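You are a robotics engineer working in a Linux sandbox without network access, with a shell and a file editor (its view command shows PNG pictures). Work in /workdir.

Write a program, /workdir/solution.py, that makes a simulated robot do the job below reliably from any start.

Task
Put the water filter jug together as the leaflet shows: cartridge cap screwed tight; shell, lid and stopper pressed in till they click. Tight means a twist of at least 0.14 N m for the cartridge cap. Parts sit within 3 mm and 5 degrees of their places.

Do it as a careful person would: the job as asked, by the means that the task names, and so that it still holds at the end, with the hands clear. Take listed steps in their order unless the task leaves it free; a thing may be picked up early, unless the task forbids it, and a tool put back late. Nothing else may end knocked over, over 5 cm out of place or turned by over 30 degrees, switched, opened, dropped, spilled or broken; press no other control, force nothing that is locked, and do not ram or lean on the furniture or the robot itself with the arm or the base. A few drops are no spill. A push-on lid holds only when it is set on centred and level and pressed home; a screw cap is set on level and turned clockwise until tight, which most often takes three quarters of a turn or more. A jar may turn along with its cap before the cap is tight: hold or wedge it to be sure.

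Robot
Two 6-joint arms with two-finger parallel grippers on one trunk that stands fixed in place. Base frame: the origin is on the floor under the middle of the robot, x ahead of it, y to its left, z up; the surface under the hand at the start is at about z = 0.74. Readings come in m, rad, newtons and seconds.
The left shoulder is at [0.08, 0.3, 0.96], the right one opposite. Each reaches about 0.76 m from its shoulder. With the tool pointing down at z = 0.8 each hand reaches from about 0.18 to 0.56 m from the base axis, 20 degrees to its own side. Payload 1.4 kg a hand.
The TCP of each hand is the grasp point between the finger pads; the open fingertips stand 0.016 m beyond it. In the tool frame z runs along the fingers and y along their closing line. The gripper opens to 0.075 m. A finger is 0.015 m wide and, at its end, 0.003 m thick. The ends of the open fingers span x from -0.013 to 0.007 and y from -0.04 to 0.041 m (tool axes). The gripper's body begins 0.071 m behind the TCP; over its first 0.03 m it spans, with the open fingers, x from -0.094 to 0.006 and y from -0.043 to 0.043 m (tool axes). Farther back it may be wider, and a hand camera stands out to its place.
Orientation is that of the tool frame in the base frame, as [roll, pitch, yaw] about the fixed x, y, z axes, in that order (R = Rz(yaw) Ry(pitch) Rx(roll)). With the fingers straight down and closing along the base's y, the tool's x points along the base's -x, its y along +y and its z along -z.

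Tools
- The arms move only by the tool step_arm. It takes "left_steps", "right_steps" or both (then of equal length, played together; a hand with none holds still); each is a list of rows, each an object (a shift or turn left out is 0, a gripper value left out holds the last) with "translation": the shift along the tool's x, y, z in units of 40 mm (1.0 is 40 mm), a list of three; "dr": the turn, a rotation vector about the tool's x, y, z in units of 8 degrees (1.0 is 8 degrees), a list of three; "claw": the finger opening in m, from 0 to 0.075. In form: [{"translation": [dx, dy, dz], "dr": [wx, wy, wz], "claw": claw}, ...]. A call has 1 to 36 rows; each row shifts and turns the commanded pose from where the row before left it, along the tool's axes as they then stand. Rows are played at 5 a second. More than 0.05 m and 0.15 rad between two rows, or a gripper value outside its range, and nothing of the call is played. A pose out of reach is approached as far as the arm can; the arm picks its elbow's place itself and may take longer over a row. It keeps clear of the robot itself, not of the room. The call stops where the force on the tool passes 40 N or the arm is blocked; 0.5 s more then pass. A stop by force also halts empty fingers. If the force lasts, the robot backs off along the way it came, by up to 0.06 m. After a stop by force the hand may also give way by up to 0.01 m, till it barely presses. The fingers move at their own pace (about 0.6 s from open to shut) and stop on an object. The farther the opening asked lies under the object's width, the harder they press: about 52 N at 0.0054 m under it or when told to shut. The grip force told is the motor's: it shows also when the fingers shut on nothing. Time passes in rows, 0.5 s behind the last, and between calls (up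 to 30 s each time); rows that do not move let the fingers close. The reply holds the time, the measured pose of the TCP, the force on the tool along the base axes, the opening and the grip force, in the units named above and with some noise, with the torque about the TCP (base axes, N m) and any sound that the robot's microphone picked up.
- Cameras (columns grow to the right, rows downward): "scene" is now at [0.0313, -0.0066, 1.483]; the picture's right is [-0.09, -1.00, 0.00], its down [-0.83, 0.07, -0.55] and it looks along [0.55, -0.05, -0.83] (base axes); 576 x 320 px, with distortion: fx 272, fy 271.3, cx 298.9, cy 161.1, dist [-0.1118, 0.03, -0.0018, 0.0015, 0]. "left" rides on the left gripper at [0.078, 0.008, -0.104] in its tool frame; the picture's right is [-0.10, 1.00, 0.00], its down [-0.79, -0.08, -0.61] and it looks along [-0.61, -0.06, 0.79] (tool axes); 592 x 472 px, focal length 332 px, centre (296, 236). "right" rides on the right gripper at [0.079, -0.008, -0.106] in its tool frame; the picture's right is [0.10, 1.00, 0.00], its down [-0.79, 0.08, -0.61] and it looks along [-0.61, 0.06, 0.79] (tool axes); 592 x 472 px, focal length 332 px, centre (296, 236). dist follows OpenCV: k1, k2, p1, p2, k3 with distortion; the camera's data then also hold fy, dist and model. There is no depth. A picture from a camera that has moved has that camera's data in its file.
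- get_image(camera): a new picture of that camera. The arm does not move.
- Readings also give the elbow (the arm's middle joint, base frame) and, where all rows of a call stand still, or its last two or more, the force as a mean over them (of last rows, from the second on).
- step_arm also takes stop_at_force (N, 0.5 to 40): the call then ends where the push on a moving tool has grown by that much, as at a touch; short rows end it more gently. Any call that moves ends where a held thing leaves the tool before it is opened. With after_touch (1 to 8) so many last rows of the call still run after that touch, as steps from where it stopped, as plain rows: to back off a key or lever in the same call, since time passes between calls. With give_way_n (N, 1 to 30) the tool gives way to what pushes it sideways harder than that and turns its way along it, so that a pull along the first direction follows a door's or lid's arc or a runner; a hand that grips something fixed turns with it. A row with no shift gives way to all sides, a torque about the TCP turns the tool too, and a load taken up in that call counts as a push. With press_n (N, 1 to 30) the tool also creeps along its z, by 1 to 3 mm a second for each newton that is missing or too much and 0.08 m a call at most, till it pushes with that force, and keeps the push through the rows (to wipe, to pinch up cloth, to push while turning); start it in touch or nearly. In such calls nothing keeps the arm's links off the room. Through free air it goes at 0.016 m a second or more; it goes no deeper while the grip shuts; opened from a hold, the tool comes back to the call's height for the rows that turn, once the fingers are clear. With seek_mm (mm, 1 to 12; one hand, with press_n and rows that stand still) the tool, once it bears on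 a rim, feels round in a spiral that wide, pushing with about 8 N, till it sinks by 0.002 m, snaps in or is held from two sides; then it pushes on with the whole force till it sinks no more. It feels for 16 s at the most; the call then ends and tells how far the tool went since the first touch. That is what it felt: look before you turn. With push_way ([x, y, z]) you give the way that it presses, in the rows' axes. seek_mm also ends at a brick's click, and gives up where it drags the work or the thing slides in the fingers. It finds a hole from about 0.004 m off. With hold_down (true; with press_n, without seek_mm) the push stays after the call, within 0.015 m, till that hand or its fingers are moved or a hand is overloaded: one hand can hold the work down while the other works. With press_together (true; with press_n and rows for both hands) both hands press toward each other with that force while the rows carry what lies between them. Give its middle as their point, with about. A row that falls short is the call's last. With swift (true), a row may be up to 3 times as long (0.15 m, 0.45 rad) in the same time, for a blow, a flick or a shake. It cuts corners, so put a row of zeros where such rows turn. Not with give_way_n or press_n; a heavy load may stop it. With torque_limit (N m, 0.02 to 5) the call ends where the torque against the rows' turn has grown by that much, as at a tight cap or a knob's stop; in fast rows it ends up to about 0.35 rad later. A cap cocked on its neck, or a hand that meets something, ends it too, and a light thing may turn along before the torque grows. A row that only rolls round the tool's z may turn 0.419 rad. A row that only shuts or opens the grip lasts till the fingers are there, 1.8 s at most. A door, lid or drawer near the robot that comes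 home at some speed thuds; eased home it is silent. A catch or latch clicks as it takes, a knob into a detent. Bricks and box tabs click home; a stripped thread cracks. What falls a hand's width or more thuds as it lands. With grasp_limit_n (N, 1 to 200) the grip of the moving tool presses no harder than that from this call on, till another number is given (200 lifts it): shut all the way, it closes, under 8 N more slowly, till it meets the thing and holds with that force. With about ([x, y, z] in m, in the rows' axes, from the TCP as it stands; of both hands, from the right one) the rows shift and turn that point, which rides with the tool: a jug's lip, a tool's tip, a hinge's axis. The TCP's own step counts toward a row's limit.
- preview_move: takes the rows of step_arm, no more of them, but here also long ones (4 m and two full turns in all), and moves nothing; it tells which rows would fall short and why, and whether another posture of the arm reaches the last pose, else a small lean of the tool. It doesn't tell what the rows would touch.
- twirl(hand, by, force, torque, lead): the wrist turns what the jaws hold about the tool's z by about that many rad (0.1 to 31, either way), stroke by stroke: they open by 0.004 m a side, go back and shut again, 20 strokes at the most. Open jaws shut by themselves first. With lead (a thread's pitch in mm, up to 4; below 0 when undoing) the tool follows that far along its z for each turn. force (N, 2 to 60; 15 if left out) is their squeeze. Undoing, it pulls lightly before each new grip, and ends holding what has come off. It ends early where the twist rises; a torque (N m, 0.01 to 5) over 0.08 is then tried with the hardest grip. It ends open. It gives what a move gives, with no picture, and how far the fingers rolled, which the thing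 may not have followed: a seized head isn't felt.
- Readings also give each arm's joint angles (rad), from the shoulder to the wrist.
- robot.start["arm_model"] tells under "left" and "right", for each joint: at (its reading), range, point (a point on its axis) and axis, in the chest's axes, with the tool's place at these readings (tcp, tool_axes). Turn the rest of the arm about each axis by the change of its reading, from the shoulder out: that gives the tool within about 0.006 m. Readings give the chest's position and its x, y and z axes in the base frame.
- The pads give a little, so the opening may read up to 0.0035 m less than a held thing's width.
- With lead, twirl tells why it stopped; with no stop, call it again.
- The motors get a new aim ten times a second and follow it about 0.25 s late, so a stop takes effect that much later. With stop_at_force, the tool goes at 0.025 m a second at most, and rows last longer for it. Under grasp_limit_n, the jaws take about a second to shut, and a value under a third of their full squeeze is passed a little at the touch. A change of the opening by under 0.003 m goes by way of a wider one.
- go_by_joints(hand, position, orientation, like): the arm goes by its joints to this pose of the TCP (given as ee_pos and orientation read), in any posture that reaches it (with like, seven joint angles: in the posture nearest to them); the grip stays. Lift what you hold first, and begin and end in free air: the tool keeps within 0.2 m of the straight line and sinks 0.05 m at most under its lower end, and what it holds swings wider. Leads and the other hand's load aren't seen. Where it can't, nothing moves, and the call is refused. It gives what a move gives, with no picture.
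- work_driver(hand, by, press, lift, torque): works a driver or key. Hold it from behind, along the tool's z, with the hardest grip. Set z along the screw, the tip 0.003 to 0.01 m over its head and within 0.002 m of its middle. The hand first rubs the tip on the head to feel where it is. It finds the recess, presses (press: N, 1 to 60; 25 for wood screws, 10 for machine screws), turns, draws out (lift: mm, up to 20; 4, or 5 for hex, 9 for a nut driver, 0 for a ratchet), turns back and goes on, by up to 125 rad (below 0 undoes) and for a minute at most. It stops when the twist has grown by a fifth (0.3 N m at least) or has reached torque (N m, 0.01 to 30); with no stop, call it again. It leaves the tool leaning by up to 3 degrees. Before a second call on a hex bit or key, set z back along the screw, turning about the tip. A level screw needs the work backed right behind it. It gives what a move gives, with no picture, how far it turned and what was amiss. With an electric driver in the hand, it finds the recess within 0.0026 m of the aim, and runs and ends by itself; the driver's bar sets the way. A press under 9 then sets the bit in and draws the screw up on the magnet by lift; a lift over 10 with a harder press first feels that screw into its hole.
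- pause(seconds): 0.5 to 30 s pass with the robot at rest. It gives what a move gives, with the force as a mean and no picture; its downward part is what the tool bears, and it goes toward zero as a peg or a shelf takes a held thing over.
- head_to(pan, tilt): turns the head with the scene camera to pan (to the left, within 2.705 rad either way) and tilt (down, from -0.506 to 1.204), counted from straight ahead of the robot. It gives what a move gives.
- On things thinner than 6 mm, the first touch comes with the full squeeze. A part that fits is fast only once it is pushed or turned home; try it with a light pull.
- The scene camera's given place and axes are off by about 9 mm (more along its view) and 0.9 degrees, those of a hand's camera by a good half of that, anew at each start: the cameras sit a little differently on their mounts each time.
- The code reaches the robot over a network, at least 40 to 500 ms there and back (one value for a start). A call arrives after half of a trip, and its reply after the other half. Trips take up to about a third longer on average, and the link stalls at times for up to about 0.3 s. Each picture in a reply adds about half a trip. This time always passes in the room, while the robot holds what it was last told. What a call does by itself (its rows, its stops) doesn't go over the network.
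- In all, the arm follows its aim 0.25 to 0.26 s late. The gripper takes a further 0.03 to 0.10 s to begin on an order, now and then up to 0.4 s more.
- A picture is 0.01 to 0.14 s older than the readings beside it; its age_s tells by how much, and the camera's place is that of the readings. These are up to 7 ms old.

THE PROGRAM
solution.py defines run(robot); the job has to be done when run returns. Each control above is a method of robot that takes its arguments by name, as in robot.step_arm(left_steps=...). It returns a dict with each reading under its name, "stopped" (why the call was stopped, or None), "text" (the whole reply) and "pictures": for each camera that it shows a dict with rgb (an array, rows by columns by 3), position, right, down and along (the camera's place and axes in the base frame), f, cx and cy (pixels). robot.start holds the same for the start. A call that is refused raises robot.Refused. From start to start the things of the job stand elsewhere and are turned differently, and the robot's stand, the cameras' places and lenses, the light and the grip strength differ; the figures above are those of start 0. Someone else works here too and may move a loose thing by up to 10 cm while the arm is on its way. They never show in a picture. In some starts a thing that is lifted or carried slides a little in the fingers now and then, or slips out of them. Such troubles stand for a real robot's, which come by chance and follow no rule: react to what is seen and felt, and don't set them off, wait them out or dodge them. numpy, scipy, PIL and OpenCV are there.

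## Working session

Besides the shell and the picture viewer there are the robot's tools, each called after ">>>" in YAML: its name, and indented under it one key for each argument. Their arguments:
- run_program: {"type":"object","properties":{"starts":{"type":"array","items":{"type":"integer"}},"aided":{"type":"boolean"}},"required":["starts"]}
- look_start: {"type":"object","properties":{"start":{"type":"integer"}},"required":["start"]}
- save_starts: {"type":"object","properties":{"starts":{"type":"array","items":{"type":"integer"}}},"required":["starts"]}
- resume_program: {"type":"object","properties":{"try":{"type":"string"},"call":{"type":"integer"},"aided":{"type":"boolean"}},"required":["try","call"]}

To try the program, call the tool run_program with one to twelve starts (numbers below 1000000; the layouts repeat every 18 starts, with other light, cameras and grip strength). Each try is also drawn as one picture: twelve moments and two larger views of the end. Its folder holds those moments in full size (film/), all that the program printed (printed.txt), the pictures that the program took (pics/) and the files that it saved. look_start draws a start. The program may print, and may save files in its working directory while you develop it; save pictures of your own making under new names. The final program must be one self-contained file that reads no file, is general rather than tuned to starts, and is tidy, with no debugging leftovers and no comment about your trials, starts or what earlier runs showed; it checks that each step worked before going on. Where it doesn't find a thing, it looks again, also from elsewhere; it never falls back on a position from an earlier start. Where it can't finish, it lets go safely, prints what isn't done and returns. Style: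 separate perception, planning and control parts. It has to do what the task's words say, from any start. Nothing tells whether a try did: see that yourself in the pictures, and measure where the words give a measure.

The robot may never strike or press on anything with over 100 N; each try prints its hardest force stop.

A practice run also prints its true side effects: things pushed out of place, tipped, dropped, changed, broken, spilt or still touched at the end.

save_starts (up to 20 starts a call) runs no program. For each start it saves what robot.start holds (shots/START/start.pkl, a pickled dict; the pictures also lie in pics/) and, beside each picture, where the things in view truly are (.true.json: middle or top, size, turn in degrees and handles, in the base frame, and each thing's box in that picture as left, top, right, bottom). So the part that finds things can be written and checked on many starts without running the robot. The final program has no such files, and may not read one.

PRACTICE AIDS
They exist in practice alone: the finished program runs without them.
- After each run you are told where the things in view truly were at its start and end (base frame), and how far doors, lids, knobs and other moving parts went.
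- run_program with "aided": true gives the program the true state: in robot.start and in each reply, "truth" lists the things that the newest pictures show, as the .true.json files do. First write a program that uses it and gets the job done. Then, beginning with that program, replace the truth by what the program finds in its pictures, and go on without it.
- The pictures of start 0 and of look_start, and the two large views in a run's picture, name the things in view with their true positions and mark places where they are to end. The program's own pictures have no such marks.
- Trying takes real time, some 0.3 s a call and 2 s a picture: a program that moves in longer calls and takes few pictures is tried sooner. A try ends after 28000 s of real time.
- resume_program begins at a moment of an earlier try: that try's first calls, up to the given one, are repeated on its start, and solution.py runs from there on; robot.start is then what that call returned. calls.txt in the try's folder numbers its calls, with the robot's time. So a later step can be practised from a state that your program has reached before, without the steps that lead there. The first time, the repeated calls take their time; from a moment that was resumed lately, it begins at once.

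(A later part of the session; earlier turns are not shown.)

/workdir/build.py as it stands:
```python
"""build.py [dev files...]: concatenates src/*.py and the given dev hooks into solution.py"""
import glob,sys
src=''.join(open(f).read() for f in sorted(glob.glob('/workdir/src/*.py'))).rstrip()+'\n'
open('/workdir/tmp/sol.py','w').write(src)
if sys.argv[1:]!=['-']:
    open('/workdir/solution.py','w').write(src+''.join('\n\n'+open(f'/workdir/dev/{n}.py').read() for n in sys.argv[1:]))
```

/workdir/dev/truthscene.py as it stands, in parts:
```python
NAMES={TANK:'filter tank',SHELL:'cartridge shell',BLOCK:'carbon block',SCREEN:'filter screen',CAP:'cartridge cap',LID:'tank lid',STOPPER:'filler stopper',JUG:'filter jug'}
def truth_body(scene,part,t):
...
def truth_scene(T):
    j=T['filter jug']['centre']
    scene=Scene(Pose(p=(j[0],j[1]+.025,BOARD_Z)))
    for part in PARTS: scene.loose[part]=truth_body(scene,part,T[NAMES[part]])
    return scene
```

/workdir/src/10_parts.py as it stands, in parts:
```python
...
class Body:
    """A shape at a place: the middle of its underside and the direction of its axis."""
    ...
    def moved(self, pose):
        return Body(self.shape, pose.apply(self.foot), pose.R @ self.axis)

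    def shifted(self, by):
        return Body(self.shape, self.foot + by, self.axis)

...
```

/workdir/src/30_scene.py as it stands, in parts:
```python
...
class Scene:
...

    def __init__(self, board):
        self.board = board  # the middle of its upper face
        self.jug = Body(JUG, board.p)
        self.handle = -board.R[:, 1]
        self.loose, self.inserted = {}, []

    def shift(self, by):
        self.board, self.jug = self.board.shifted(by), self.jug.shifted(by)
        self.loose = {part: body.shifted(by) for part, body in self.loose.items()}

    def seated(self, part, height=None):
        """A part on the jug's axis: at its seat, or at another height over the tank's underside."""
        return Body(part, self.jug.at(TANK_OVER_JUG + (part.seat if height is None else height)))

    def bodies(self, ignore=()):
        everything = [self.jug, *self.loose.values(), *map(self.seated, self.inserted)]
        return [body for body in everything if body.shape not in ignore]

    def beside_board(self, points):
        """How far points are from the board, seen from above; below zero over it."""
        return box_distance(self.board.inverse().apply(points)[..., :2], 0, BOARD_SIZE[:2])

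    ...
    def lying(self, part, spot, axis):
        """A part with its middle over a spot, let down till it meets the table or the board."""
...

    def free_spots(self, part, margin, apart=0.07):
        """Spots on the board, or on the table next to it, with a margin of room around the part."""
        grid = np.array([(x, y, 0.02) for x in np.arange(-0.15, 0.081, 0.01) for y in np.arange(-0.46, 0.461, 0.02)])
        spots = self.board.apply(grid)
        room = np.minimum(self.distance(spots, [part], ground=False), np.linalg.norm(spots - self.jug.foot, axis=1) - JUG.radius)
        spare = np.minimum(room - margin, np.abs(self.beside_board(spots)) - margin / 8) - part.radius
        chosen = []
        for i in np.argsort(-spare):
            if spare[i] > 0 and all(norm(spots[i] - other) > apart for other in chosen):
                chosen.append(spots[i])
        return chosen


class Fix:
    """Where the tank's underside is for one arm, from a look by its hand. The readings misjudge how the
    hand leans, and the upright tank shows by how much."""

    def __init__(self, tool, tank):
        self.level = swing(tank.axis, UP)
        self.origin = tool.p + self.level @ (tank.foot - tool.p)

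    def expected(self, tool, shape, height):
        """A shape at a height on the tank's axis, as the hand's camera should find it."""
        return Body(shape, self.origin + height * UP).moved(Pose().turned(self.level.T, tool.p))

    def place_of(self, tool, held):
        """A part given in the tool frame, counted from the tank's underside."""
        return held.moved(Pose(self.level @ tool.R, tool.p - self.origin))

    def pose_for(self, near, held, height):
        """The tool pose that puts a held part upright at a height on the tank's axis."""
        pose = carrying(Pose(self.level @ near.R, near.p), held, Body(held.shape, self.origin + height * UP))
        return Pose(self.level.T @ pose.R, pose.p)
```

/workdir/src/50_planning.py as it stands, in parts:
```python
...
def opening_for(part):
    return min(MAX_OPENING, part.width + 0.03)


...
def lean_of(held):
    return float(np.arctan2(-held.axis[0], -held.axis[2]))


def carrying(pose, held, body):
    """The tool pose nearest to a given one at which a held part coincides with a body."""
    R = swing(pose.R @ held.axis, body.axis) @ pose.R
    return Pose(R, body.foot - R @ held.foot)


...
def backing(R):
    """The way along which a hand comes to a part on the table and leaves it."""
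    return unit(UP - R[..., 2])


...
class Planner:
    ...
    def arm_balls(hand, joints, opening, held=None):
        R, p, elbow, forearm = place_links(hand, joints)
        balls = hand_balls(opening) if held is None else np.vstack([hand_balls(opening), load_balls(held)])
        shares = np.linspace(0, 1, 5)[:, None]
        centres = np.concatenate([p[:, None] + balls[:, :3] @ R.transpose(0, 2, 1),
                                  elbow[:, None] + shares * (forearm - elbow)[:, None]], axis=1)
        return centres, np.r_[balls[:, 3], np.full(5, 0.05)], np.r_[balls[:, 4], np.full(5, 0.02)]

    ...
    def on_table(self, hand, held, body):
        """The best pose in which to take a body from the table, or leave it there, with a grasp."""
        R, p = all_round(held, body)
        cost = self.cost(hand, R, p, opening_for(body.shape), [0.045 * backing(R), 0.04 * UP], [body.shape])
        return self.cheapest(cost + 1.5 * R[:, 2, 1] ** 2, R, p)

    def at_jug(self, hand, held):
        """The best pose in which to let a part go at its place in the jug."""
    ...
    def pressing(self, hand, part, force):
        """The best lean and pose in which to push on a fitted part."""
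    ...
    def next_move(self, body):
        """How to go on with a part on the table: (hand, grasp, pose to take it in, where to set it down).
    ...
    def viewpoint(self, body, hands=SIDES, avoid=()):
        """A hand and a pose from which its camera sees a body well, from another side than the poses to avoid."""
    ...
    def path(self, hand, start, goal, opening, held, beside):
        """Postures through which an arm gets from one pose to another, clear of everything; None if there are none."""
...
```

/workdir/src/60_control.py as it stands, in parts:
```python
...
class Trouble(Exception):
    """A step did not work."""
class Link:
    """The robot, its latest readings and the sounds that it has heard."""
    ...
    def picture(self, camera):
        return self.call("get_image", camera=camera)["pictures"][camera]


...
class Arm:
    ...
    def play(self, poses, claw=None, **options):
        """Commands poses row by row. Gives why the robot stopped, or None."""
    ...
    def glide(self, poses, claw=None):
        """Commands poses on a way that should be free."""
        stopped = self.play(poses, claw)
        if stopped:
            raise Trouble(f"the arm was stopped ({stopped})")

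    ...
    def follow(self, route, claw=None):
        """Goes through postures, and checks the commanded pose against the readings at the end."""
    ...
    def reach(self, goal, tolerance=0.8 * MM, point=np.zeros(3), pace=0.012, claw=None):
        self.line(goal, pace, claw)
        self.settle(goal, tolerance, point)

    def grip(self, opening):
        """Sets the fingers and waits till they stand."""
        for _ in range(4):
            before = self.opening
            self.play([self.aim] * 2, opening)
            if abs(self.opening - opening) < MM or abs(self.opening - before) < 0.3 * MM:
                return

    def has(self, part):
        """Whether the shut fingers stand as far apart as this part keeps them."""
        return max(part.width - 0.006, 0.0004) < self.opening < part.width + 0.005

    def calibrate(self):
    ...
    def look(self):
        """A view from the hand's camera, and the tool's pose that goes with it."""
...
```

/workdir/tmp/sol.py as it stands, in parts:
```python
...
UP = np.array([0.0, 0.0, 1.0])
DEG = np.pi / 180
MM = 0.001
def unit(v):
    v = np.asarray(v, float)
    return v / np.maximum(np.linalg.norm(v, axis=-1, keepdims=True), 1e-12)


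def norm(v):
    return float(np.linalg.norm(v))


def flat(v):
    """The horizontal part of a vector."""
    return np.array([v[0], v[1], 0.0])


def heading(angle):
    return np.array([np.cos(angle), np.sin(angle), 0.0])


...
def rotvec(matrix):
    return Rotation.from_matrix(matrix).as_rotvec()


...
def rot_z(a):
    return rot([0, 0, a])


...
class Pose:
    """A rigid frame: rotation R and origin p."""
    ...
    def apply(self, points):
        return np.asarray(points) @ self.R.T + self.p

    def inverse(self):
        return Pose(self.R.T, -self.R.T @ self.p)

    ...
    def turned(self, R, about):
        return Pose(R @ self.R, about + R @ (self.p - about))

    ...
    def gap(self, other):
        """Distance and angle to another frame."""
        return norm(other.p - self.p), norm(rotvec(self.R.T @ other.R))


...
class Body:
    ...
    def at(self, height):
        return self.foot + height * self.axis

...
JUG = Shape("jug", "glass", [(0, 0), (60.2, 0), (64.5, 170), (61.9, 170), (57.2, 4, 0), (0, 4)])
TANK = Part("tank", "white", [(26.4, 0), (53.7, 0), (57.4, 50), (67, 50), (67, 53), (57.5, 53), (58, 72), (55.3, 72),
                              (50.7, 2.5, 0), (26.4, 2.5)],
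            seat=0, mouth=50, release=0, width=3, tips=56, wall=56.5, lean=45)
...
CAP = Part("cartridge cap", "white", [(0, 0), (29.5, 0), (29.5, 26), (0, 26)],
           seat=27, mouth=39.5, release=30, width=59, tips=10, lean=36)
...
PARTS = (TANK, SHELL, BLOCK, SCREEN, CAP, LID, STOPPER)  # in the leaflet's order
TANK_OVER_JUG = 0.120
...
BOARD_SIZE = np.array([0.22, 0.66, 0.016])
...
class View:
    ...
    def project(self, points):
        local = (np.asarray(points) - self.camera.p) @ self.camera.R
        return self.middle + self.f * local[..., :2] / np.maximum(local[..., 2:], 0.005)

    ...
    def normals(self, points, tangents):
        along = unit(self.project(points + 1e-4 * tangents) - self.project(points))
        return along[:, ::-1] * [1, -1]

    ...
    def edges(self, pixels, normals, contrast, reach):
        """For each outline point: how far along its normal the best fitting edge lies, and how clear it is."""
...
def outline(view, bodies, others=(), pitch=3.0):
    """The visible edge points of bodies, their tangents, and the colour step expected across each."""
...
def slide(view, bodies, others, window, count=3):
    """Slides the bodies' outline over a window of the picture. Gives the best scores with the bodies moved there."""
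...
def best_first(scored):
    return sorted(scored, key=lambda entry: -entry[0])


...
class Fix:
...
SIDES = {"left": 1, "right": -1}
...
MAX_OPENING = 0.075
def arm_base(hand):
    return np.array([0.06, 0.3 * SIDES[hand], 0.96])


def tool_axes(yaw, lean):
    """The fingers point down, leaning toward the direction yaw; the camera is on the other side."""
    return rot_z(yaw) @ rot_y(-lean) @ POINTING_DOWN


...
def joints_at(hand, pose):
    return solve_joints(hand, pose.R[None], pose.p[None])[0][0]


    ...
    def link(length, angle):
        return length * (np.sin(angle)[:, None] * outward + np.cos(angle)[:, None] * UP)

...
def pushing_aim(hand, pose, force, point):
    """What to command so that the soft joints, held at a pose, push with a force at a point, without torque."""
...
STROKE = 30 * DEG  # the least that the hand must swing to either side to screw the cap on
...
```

```bash
cd /workdir && cat > src/70_job.py <<'EOF'
# ======================================================================================
# Control: the job
# ======================================================================================

SEEN = 0.42  # the least match at which a part counts as found


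def parking(hand):
    yaw = 70 * DEG * SIDES[hand]
    return Pose(tool_axes(yaw, 10 * DEG), arm_base(hand) + 0.3 * heading(yaw) + 0.05 * UP)


class Job:
    def __init__(self, robot):
        self.link = Link(robot)
        self.arms = {hand: Arm(self.link, hand) for hand in SIDES}
        self.scene = self.planner = None

    # ---------------------------------------------------------------- getting about

    def other(self, arm):
        return next(other for other in self.arms.values() if other is not arm)

    def travel(self, arm, goal, opening=None):
        other = self.other(arm)
        if goal.gap(parking(arm.hand))[0] > 0.01:
            self.park(other)
        centres, sizes, _ = self.planner.arm_balls(other.hand, joints_at(other.hand, other.pose)[None], other.opening)
        route = self.planner.path(arm.hand, arm.aim, goal, max(arm.opening, opening or 0), arm.held, (centres[0], sizes))
        if route is None:
            raise Trouble("there is no clear way for the arm")
        arm.follow(route, opening)

    def park(self, arm):
        if arm.pose.gap(parking(arm.hand))[0] > 0.03:
            self.travel(arm, parking(arm.hand))

    # ---------------------------------------------------------------- looking

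    def prepare(self):
        for arm in self.arms.values():
            match = arm.calibrate()
            start, end = joints_at(arm.hand, arm.aim), joints_at(arm.hand, parking(arm.hand))
            arm.follow([start, np.r_[start[0], end[1:]], end])
            if match < 0.7:
                arm.calibrate()
        self.scene = self.survey()
        self.planner = Planner(self.scene)
        self.find_jug()

    def look_at(self, body, avoid):
        choice = self.planner.viewpoint(body, avoid=avoid)
        if choice is None:
            raise Trouble(f"no hand can look at the {body.shape.name}")
        arm = self.arms[choice[0]]
        self.travel(arm, choice[1], MAX_OPENING)
        avoid.append(choice[1])
        return arm.look()

    def find_jug(self):
        tried = []
        for _ in range(3):
            view, tool = self.look_at(self.scene.jug, tried)
            match, (jug,) = locate(view, [self.scene.jug], self.scene.bodies([JUG]), 0.035, 0.05)
            if match > 0.25:
                self.scene.shift(flat(jug.top - self.scene.jug.top))
                return
        raise Trouble("the jug is not to be seen")

    def examine(self, part):
        tried = []
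        for _ in range(3):
            view, _ = self.look_at(self.scene.loose[part], tried)
            match, body = recognise(view, self.scene, self.scene.loose[part])
            if match > SEEN:
                self.scene.loose[part] = self.scene.settled(body)
                return
        raise Trouble(f"the {part.name} is not where it was")

    def check_held(self, arm, view, tool, others=()):
        part = arm.held.shape
        match, (body,) = locate(view, [arm.held.moved(tool)], others, 0.008)
        if not arm.has(part):
            raise Trouble(f"the {part.name} is not in the hand")
        if match > 0.3:
            arm.held = body.moved(tool.inverse())

    def take_fix(self, arm, fix=None):
        """Looks at the jug and what is in it, and at the part in the hand."""
        view, tool = arm.look()
        guess = fix or Fix(tool, self.scene.seated(TANK))
        hosts = [guess.expected(tool, part, part.seat) for part in self.scene.inserted]
        hosts = hosts or [guess.expected(tool, JUG, -TANK_OVER_JUG)]
        if arm.held:
            self.check_held(arm, view, tool, hosts)
        load = [arm.held.moved(tool)] if arm.held else []
        match, found = locate(view, hosts, load, 0.006 if fix else 0.025, 0.02 if fix else 0.05)
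        if match < 0.2:
            raise Trouble("the jug is not where it was")
        return Fix(tool, found[0] if self.scene.inserted else Body(TANK, found[0].at(TANK_OVER_JUG), found[0].axis))

    # ---------------------------------------------------------------- taking and leaving

    def take(self, arm, held, pose):
        part = held.shape
        self.travel(arm, pose.shifted(0.045 * backing(pose.R)), opening_for(part))
        body, others = held.moved(pose), self.scene.bodies([part])
        for standoff, radius in ((0.022, 0.025), (0.0, 0.008)):
            view, tool = arm.look()
            match, (body,) = locate(view, [body], others, radius)
            if match < SEEN:
                raise Trouble(f"the {part.name} is not where it was")
            goal = carrying(pose, held, body)
            arm.reach(goal.shifted(standoff * backing(goal.R)), 1.2 * MM + standoff / 10)
        arm.grip(0)
        arm.held = held
        del self.scene.loose[part]
        arm.line(arm.aim.shifted(0.04 * UP))
        self.check_held(arm, *arm.look(), others)

    def put_down(self, arm, place):
        part = arm.held.shape
        cost, pose = self.planner.on_table(arm.hand, arm.held, place)
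        if not np.isfinite(cost):
            raise Trouble(f"the {part.name} can't be set down")
        self.travel(arm, pose.shifted(0.04 * UP))
        self.check_held(arm, *arm.look())
        pose = carrying(pose, arm.held, place)
        arm.reach(pose.shifted(0.012 * UP), 2 * MM)
        arm.lower(pose.shifted(-0.012 * UP), arm.held.foot)
        self.scene.loose[part] = place
        self.let_go(arm, opening_for(part))
        arm.line(arm.aim.shifted(0.045 * backing(pose.R)))

    def let_go(self, arm, opening):
        arm.held = None
        arm.grip(opening)

    def fetch(self, part):
        for _ in range(5):
            self.examine(part)
            move = self.planner.next_move(self.scene.loose[part])
            if move is None:
                raise Trouble(f"the {part.name} can't be taken as it lies")
            hand, held, pose, stop = move
            self.take(self.arms[hand], held, pose)
            if stop is None:
                return self.arms[hand]
            self.put_down(self.arms[hand], stop)
        raise Trouble(f"the {part.name} can't be brought upright")

    # ---------------------------------------------------------------- fitting

    def centre_over(self, arm, near, height, fix, tolerance):
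        """Brings the held part onto the tank's axis at a height, until a look confirms it."""
        for _ in range(5):
            arm.reach(fix.pose_for(near, arm.held, height), 0.7 * tolerance, arm.held.foot, 0.006)
            fix = self.take_fix(arm, fix)
            place = fix.place_of(arm.pose, arm.held)
            if norm(flat(place.foot)) < tolerance and place.tilt < 2.5 * DEG:
                break
        return fix

    def insert(self, arm):
        part = arm.held.shape
        cost, near = self.planner.at_jug(arm.hand, arm.held)
        if not np.isfinite(cost):
            raise Trouble(f"the {part.name} can't be put in as it is held")
        hover = max(TANK.height * (part is not TANK), part.mouth) + 0.02
        self.travel(arm, near.shifted((hover - part.release) * UP))
        fix = self.take_fix(arm)
        if hover > part.mouth + 0.03:
            arm.reach(fix.pose_for(near, arm.held, hover - 0.008), 2 * MM)
        fix = self.centre_over(arm, near, part.mouth + 0.01, fix, 2 * MM)
        fix = self.centre_over(arm, near, part.mouth + 0.003, fix, 0.6 * MM)
        arm.lower(fix.pose_for(near, arm.held, part.release), arm.held.foot)
        fix = self.take_fix(arm, fix)
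        if part is CAP:
            self.screw(arm, fix)
        self.let_go(arm, part.width + 0.008)
        self.scene.inserted.append(part)
        arm.line(arm.aim.shifted((hover - part.release) * UP))
        self.take_fix(arm)

    def press(self, part):
        options = [(*self.planner.pressing(hand, part, 25), arm) for hand, arm in self.arms.items()]
        cost, touching, near, arm = min(options, key=lambda option: option[0])
        self.travel(arm, near.shifted(0.06 * UP), part.press)
        fix = self.take_fix(arm)
        arm.reach(fix.pose_for(near, touching, part.seat + 0.015), MM, touching.top)
        fix = self.take_fix(arm, fix)
        arm.reach(fix.pose_for(near, touching, part.seat + 0.01), 0.6 * MM, touching.top)
        arm.lower(fix.pose_for(near, touching, part.seat - 0.003), touching.top)
        pose = arm.pose
        self.link.heard.clear()
        for force in range(3, 37, 3):
            arm.play([pushing_aim(arm.hand, pose, -force * UP, pose.apply(touching.top))])
            if "click" in self.link.heard:
                break
        arm.line(pose, 0.02)
        arm.line(pose.shifted(0.06 * UP))
        self.take_fix(arm, fix)

    def screw(self, arm, fix):
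        middle, held = arm.pose, arm.held
        for stroke in range(8):
            start = arm.pose
            centre = start.apply(held.centre)
            span = STROKE * (2 if stroke else 1)
            for angle in np.linspace(0, -span, 1 + round(span / (10 * DEG))):
                arm.play([pushing_aim(arm.hand, start.turned(rot_z(angle), centre), -6 * UP, centre)])
            arm.play([arm.pose])
            self.let_go(arm, CAP.width + 0.009)
            arm.reach(middle.turned(rot_z(STROKE), middle.apply(held.centre)), MM)
            arm.look()
            arm.grip(0)

    def run(self):
        self.prepare()
        for part in PARTS:
            self.insert(self.fetch(part))
            if part.press is not None:
                self.press(part)
        for arm in self.arms.values():
            self.park(arm)


def run(robot):
    Job(robot).run()
EOF
python - <<'EOF'
p='/workdir/src/30_scene.py'; s=open(p).read()
s=s.replace('''    def free_spots(''','''    def settled(self, body):
        """A body that a hand has seen, freed of that hand's errors in height and lean."""
        tilt = min(body.shape.rests, key=lambda rest: abs(rest - body.tilt))
        if abs(tilt - body.tilt) > 7 * DEG:
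            return body
        return self.lying(body.shape, body.centre, np.sin(tilt) * unit(flat(body.axis)) + np.cos(tilt) * UP)

    def likely_axes(self, part, spot):
        """The ways in which a part tends to lie at a spot: upright, propped on the board's edge, or on its side."""
        axes = [UP]
        if abs(self.beside_board(spot)) < part.radius + 0.02:
            outward = unit([self.beside_board(spot + step) - self.beside_board(spot - step) for step in 0.005 * np.eye(3)])
            steepest = np.arctan(1.3 * BOARD_SIZE[2] / part.radius)
            axes += [np.sin(tilt) * outward + np.cos(tilt) * UP for tilt in (0.5 * steepest, 0.9 * steepest)]
        for tilt in part.rests[1:]:
            axes += [np.sin(tilt) * heading(azimuth) + np.cos(tilt) * UP for azimuth in np.arange(0, 360, 20) * DEG]
        return axes

    def free_spots(''')
s=s.replace('''class Fix:''','''def recognise(view, scene, guess, radius=0.03):
    """Finds a part near where it is thought to be, however it lies there. Gives the match and the body."""
    part, others = guess.shape, scene.bodies([guess.shape])
    window = view.f * radius / norm(guess.centre - view.camera.p)
    trials = []
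    for body in [guess] + [scene.lying(part, guess.centre, axis) for axis in scene.likely_axes(part, guess.centre)]:
        trials += slide(view, [body], others, window, 1)
    match, (body,) = best_first(locate(view, start, others, 0.012, 0.2) for _, start in best_first(trials)[:4])[0]
    return match, body


class Fix:''')
open(p,'w').write(s)
p='/workdir/src/60_control.py'; s=open(p).read()
s=s.replace('''    def grip(self, opening):''','''    def lower(self, goal, point, step=2.5 * MM):
        """Lets a point of the tool down to where the goal has it, keeping it plumb. Gives whether it got there."""
        lags = []
        while (miss := goal.apply(point) - self.pose.apply(point))[2] < -0.7 * MM:
            lags.append(self.pose.p[2] - self.aim.p[2])
            if lags[-1] > max(0.0, lags[:2][-1]) + 0.006:
                return False
            self.glide([self.aim.shifted(0.6 * flat(miss) + max(miss[2], -step) * UP)])
        return True

    def grip(self, opening):''')
open(p,'w').write(s)
EOF
cat > dev/log.py <<'EOF'
# ---- development logging (not part of the final program)
import time, pickle, traceback, functools, os
np.set_printoptions(precision=1,suppress=True,linewidth=200)
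cv2.setNumThreads(1)
LOG=open('log.txt','w');CALLS=open('moves.txt','w');D={'n':0,'t':0,'tiles':[],'depth':0,'fits':[],'job':None,'pic':0,'truth':{}}
def log(*a):
    print(f"[{D['n']} t{D['t']:.0f}]",*a,file=LOG,flush=True)
def mm(v): return np.round(np.asarray(v)*1000,1)
def show(b): return f"{b.shape.name} c{mm(b.centre)} ax{np.round(b.axis[:2]/DEG,1)} tilt{b.tilt/DEG:.1f}"
_call=Link.call
def call(self,tool,**kw):
    r=_call(self,tool,**kw);D['n']+=1;D['t']=r.get('time',D['t'])
    if tool=='get_image':
        D['pic']=D['n']
        for t in r.get('truth',[]): D['truth'][t['name']]=t
    hand=next((h for h in SIDES if h+'_steps' in kw),None)
    if hand and D['job']:
        a=D['job'].arms[hand]
        print(D['n'],f"t{D['t']:.1f}",hand[0],len(kw[hand+'_steps']),'p',mm(a.pose.p),'lag',mm(a.aim.p-a.pose.p),np.round(rotvec(a.aim.R@a.pose.R.T)/DEG,1),'F',a.force,'T',np.round(a.torque*100).astype(int),f'w{a.opening*1000:.1f}','q',np.round(joints_at(hand,a.pose)/DEG,1),'dq',np.round((joints_at(hand,a.aim)-joints_at(hand,a.pose))*1000).astype(int),file=CALLS,flush=True)
    if r.get('stopped'): log('STOPPED',r['stopped'])
    for line in r['text'].split('\n'):
        if any(w in line.lower() for w in ('click','thud','crack','sound','heard','short')): log('TEXT',line[:300])
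    return r
Link.call=call
def tile(view,bodies,others,label,size=300):
    pts,tan,con=outline(view,bodies,others)
    if len(pts)<3: pts=np.array([bodies[0].foot,bodies[0].top]);tan=np.ones((2,3));con=0*tan
    uv=view.project(pts);off,cl=view.edges(uv,view.normals(pts,tan),con,1.0)
    c=(uv.min(0)+uv.max(0))/2;z=size/((uv.max(0)-uv.min(0)).max()*1.15+30)
    M=np.array([[-z,0,size/2+z*c[0]],[0,-z,size/2+z*c[1]]])
    im=cv2.warpAffine((255*(view.rgb[:,:,::-1]/255)**.8).astype(np.uint8),M,(size,size),flags=cv2.INTER_CUBIC)
    for p,o,k in zip(uv@M[:,:2].T+M[:,2],off,cl):
        cv2.circle(im,tuple(np.rint(p*16).astype(int)),12,(0,200,0) if k>.4 and abs(o)<1 else (0,0,255),-1,cv2.LINE_AA,4)
    cv2.putText(im,label,(2,14),0,.45,(0,0,0),3);cv2.putText(im,label,(2,14),0,.45,(0,255,255),1)
    return im
def keep(view,start,found,others,match,label):
    D['tiles'].append(tile(view,found,others,f"{D['pic']} {label} {match:.2f}"))
    pack=lambda bs:[(b.shape.name,b.foot,b.axis) for b in bs]
    D['fits'].append(dict(pic=D['pic'],label=label,match=match,camera=(view.camera.R,view.camera.p),free=np.packbits(view.free),start=pack(start),found=pack(found),others=pack(others)))
    log('   ',label,f'{match:.2f}',show(found[0]),'moved',mm(found[0].centre-start[0].centre))
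def caller():
    import sys
    return sys._getframe(2).f_code.co_name
_locate,_recognise=locate,recognise
def locate(view,bodies,others=(),*a,**k):
    m,f=_locate(view,bodies,others,*a,**k)
    if not D['depth']: keep(view,bodies,f,others,m,caller())
    return m,f
def recognise(view,scene,guess,*a,**k):
    D['depth']+=1
    try: m,b=_recognise(view,scene,guess,*a,**k)
    finally: D['depth']-=1
    if not D['depth']: keep(view,[guess],[b],scene.bodies([guess.shape]),m,caller())
    return m,b
def truth_line():
    T=D['truth']
    if 'filter jug' not in T or not D['job'].scene: return
    j=T['filter jug'];o=np.array(j['centre'])-.0245*heading(j['yaw']*DEG);o[2]=.876
    log('  TRUTH jug',mm(o[:2]),j['yaw'],'|',' | '.join(f"{p.name} {mm(np.array(t['centre'])-o-p.height/2*UP)} y{t['yaw']:.0f} t{t['tilt']}" for p in PARTS for t in [T.get(NAMES[p])] if t and norm(flat(np.array(t['centre'])-o))<.06))
def traced(cls,name):
    f=getattr(cls,name)
    @functools.wraps(f)
    def g(self,*a,**k):
        log(name,*[x.name if isinstance(x,Shape) else x.hand if isinstance(x,Arm) else show(x) if isinstance(x,Body) else f'{x:.4f}' if isinstance(x,float) else str(x) if isinstance(x,Exception) else '' for x in a])
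        try: return f(self,*a,**k)
        except Trouble as e:
            if not hasattr(e,'seen'): e.seen=1;log('TROUBLE in',name,':',e)
            raise
    setattr(cls,name,g)
for n,f in list(vars(Job).items()):
    if callable(f) and not isinstance(f,staticmethod) and n not in ('__init__','other','park','take_fix','check_held','run'): traced(Job,n)
_fix=Job.take_fix
def take_fix(self,arm,*a,**k):
    fix=_fix(self,arm,*a,**k)
    txt=''
    if arm.held:
        p=fix.place_of(arm.pose,arm.held);txt=f'held foot {mm(p.foot)} tilt {p.tilt/DEG:.1f} | in hand {mm(arm.held.foot)} lean {lean_of(arm.held)/DEG:.1f} side {arm.held.axis[1]/DEG:.1f}'
    log('  FIX',mm(fix.origin),np.round(rotvec(fix.level)[:2]/DEG,1),txt);truth_line()
    return fix
Job.take_fix=take_fix
def run(robot):
    t0,c0=time.time(),time.process_time()
    job=D['job']=Job(robot)
    try: job.run()
    except Exception as e:
        log(traceback.format_exc());print('EXC',repr(e)[:200])
    T=D['tiles']
    for i in range(0,len(T),30):
        ims=T[i:i+30];ims=ims+[ims[0]*0]*(-len(ims)%6)
        cv2.imwrite(f'fits{i//30}.jpg',np.vstack([np.hstack(ims[j:j+6]) for j in range(0,len(ims),6)]))
    pickle.dump(D['fits'],open('fits.pkl','wb'))
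    print(f"calls {D['n']} sim {D['t']:.0f} wall {time.time()-t0:.0f} cpu {time.process_time()-c0:.0f}")
EOF
cat > dev/aided.py <<'EOF'
def survey(self):
    self.link.call('head_to',pan=0.05,tilt=1.02)
    self.link.picture('scene')
    for t in self.link.robot.start['truth']: D['truth'].setdefault(t['name'],t)
    return truth_scene(D['truth'])
Job.survey=survey
EOF
python build.py truthscene log aided && python -c "import ast;ast.parse(open('solution.py').read())"
```

```text
(no output)
```

>>> run_program:
  starts: [3,10,13,0]
  aided: true

```text
start 3: the program ran to its end; ended at 352 s after 329 calls; force stops 0; side effects: filter cap is still touched; picture: runs/007_start3/film.png
truly, at the start (base frame, m): filter tank middle [0.422, 0.145, 0.792], turned -90.0 degrees; carbon block middle [0.401, -0.169, 0.787], turned 15.0 degrees; filter screen middle [0.378, -0.362, 0.757], turned -70.0 degrees; cartridge shell middle [0.542, -0.237, 0.777], turned 36.0 degrees; cartridge cap middle [0.525, -0.15, 0.762], turned 92.0 degrees; tank lid middle [0.32, 0.324, 0.766], turned -58.0 degrees; filler stopper middle [0.464, 0.337, 0.761], turned 121.0 degrees; filter jug middle [0.392, -0.035, 0.841], turned -90.0 degrees; filter board middle [0.392, -0.01, 0.748], turned -90.0 degrees; red napkin middle [0.653, 0.462, 0.775], its own corners [[0.611, 0.451, 0.753], [0.702, 0.397, 0.746], [0.78, 0.463, 0.763], [0.607, 0.568, 0.745]], 40% lying open; blue tea towel middle [0.707, 0.494, 0.759], its own corners [[0.594, 0.541, 0.747], [0.7, 0.498, 0.745], [0.86, 0.429, 0.746], [0.702, 0.374, 0.745]], 23% lying open; linen basket middle [0.727, 0.473, 0.772], turned 0.0 degrees; green dish cloth middle [0.789, 0.477, 0.772], its own corners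 [[0.716, 0.391, 0.755], [0.86, 0.402, 0.745], [0.81, 0.47, 0.803], [0.697, 0.542, 0.805]], 32% lying open; filter leaflet middle [0.749, 0.024, 0.873], turned -89.0 degrees
truly, at the end (base frame, m): filter tank middle [0.392, -0.012, 0.912], turned -101.0 degrees; filter screen middle [0.392, -0.012, 0.918], turned 52.0 degrees; cartridge shell middle [0.392, -0.012, 0.88], turned 56.0 degrees; cartridge cap middle [0.392, -0.011, 0.93], turned 133.0 degrees; tank lid middle [0.32, 0.324, 0.766], turned -58.0 degrees; filler stopper middle [0.464, 0.337, 0.761], turned 121.0 degrees; filter jug middle [0.392, -0.034, 0.841], turned -90.0 degrees; filter board middle [0.392, -0.01, 0.748], turned -90.0 degrees; filter leaflet middle [0.749, 0.024, 0.873], turned -89.0 degrees
EXC Trouble('the robot refused a move: row 1 steps farther than a row can; nothing moved')
calls 328 sim 352 wall 813 cpu 25

start 10: the program ran to its end; ended at 50 s after 31 calls; force stops 0; side effects: filter funnel is still touched; picture: runs/007_start10/film.png
truly, at the start (base frame, m): filter tank middle [0.548, 0.097, 0.785], turned 95.0 degrees; carbon block middle [0.448, -0.199, 0.787], turned 93.0 degrees; filter screen middle [0.525, -0.066, 0.75], turned -131.0 degrees; cartridge shell middle [0.318, -0.161, 0.793], turned -166.0 degrees; cartridge cap middle [0.534, -0.264, 0.753], turned 134.0 degrees; tank lid middle [0.316, 0.35, 0.768], turned 87.0 degrees; filler stopper middle [0.441, 0.409, 0.754], turned 62.0 degrees; filter jug middle [0.392, 0.015, 0.841], turned -90.0 degrees; filter board middle [0.392, 0.04, 0.748], turned -90.0 degrees; red napkin middle [0.653, 0.512, 0.775], its own corners [[0.611, 0.501, 0.753], [0.702, 0.447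, 0.746], [0.78, 0.513, 0.763], [0.607, 0.618, 0.745]], 40% lying open; linen basket middle [0.727, 0.523, 0.772], turned 0.0 degrees; filter leaflet middle [0.761, 0.072, 0.873], turned -81.0 degrees
truly, at the end (base frame, m): filter tank middle [0.402, 0.023, 0.965], turned 76.0 degrees; carbon block middle [0.448, -0.199, 0.787], turned 93.0 degrees; filter screen middle [0.525, -0.066, 0.75], turned -131.0 degrees; cartridge shell middle [0.318, -0.161, 0.793], turned -166.0 degrees; cartridge cap middle [0.534, -0.264, 0.753], turned 134.0 degrees; tank lid middle [0.316, 0.35, 0.768], turned 87.0 degrees; filler stopper middle [0.441, 0.409, 0.754], turned 62.0 degrees; filter jug middle [0.392, 0.015, 0.841], turned -90.0 degrees; filter board middle [0.392, 0.04, 0.748], turned -90.0 degrees; filter leaflet middle [0.761, 0.072, 0.873], turned -81.0 degrees
EXC Trouble('the jug is not where it was')
calls 31 sim 50 wall 100 cpu 4

start 13: the program ran to its end; ended at 53 s after 33 calls; force stops 0; side effects: filter funnel is still touched; picture: runs/007_start13/film.png
truly, at the start (base frame, m): filter tank middle [0.547, 0.182, 0.785], turned 180.0 degrees; carbon block middle [0.558, -0.184, 0.771], turned -50.0 degrees; filter screen middle [0.253, -0.326, 0.75], turned 86.0 degrees; cartridge shell middle [0.295, -0.421, 0.777], turned 127.0 degrees; cartridge cap middle [0.478, -0.33, 0.769], turned 73.0 degrees; tank lid middle [0.277, 0.262, 0.764], turned 92.0 degrees; filler stopper middle [0.256, 0.053, 0.754], turned -134.0 degrees; filter jug middle [0.392, -0.085, 0.841], turned -90.0 degrees; filter board middle [0.392, -0.06, 0.748], turned -90.0 degrees; red napkin middle [0.653, 0.412, 0.775], its own corners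 [[0.611, 0.401, 0.753], [0.702, 0.347, 0.746], [0.78, 0.413, 0.763], [0.607, 0.518, 0.745]], 40% lying open; blue tea towel middle [0.707, 0.444, 0.759], its own corners [[0.594, 0.491, 0.747], [0.7, 0.448, 0.745], [0.86, 0.379, 0.746], [0.702, 0.324, 0.745]], 23% lying open; linen basket middle [0.727, 0.423, 0.772], turned 0.0 degrees; green dish cloth middle [0.789, 0.427, 0.772], its own corners [[0.716, 0.341, 0.755], [0.86, 0.352, 0.745], [0.81, 0.42, 0.803], [0.697, 0.492, 0.805]], 32% lying open; filter leaflet middle [0.751, 0.038, 0.873], turned -93.0 degrees
truly, at the end (base frame, m): filter tank middle [0.412, -0.066, 0.961], turned 144.0 degrees; carbon block middle [0.558, -0.184, 0.771], turned -50.0 degrees; filter screen middle [0.253, -0.326, 0.75], turned 86.0 degrees; cartridge shell middle [0.295, -0.421, 0.777], turned 127.0 degrees; cartridge cap middle [0.478, -0.33, 0.769], turned 73.0 degrees; tank lid middle [0.277, 0.262, 0.764], turned 92.0 degrees; filler stopper middle [0.256, 0.053, 0.754], turned -134.0 degrees; filter jug middle [0.401, -0.082, 0.841], turned -104.0 degrees; filter board middle [0.392, -0.06, 0.748], turned -90.0 degrees; filter leaflet middle [0.751, 0.038, 0.873], turned -93.0 degrees
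EXC Trouble('the jug is not where it was')
calls 33 sim 53 wall 106 cpu 4

start 0: the program ran to its end; ended at 537 s after 350 calls; force stops 0; side effects: filter cap is still touched; picture: runs/007_start0/film.png
truly, at the start (base frame, m): filter tank middle [0.462, 0.239, 0.792], turned 175.0 degrees; carbon block middle [0.373, -0.276, 0.771], turned 171.0 degrees; filter screen middle [0.58, -0.069, 0.75], turned 124.0 degrees; cartridge shell middle [0.598, 0.028, 0.777], turned 41.0 degrees; cartridge cap middle [0.363, -0.081, 0.769], turned 75.0 degrees; tank lid middle [0.499, 0.416, 0.77], turned -107.0 degrees; filler stopper middle [0.297, 0.349, 0.754], turned -112.0 degrees; filter jug middle [0.442, 0.065, 0.841], turned -90.0 degrees; filter board middle [0.442, 0.09, 0.748], turned -90.0 degrees; red napkin middle [0.703, 0.562, 0.775], its own corners [[0.661, 0.551, 0.753], [0.752, 0.497, 0.746], [0.83, 0.563, 0.763], [0.657, 0.668, 0.745]], 40% lying open
truly, at the end (base frame, m): filter tank middle [0.443, 0.091, 0.912], turned 163.0 degrees; cartridge shell middle [0.443, 0.091, 0.88], turned 114.0 degrees; cartridge cap middle [0.445, 0.089, 0.93], turned 41.0 degrees; tank lid middle [0.499, 0.416, 0.77], turned -107.0 degrees; filler stopper middle [0.297, 0.349, 0.754], turned -112.0 degrees; filter jug middle [0.442, 0.066, 0.841], turned -90.0 degrees; filter board middle [0.442, 0.09, 0.748], turned -90.0 degrees; filter leaflet middle [0.822, 0.114, 0.873], turned -71.0 degrees
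EXC Trouble('the robot refused a move: row 1 steps farther than a row can; nothing moved')
calls 349 sim 536 wall 1013 cpu 27
```

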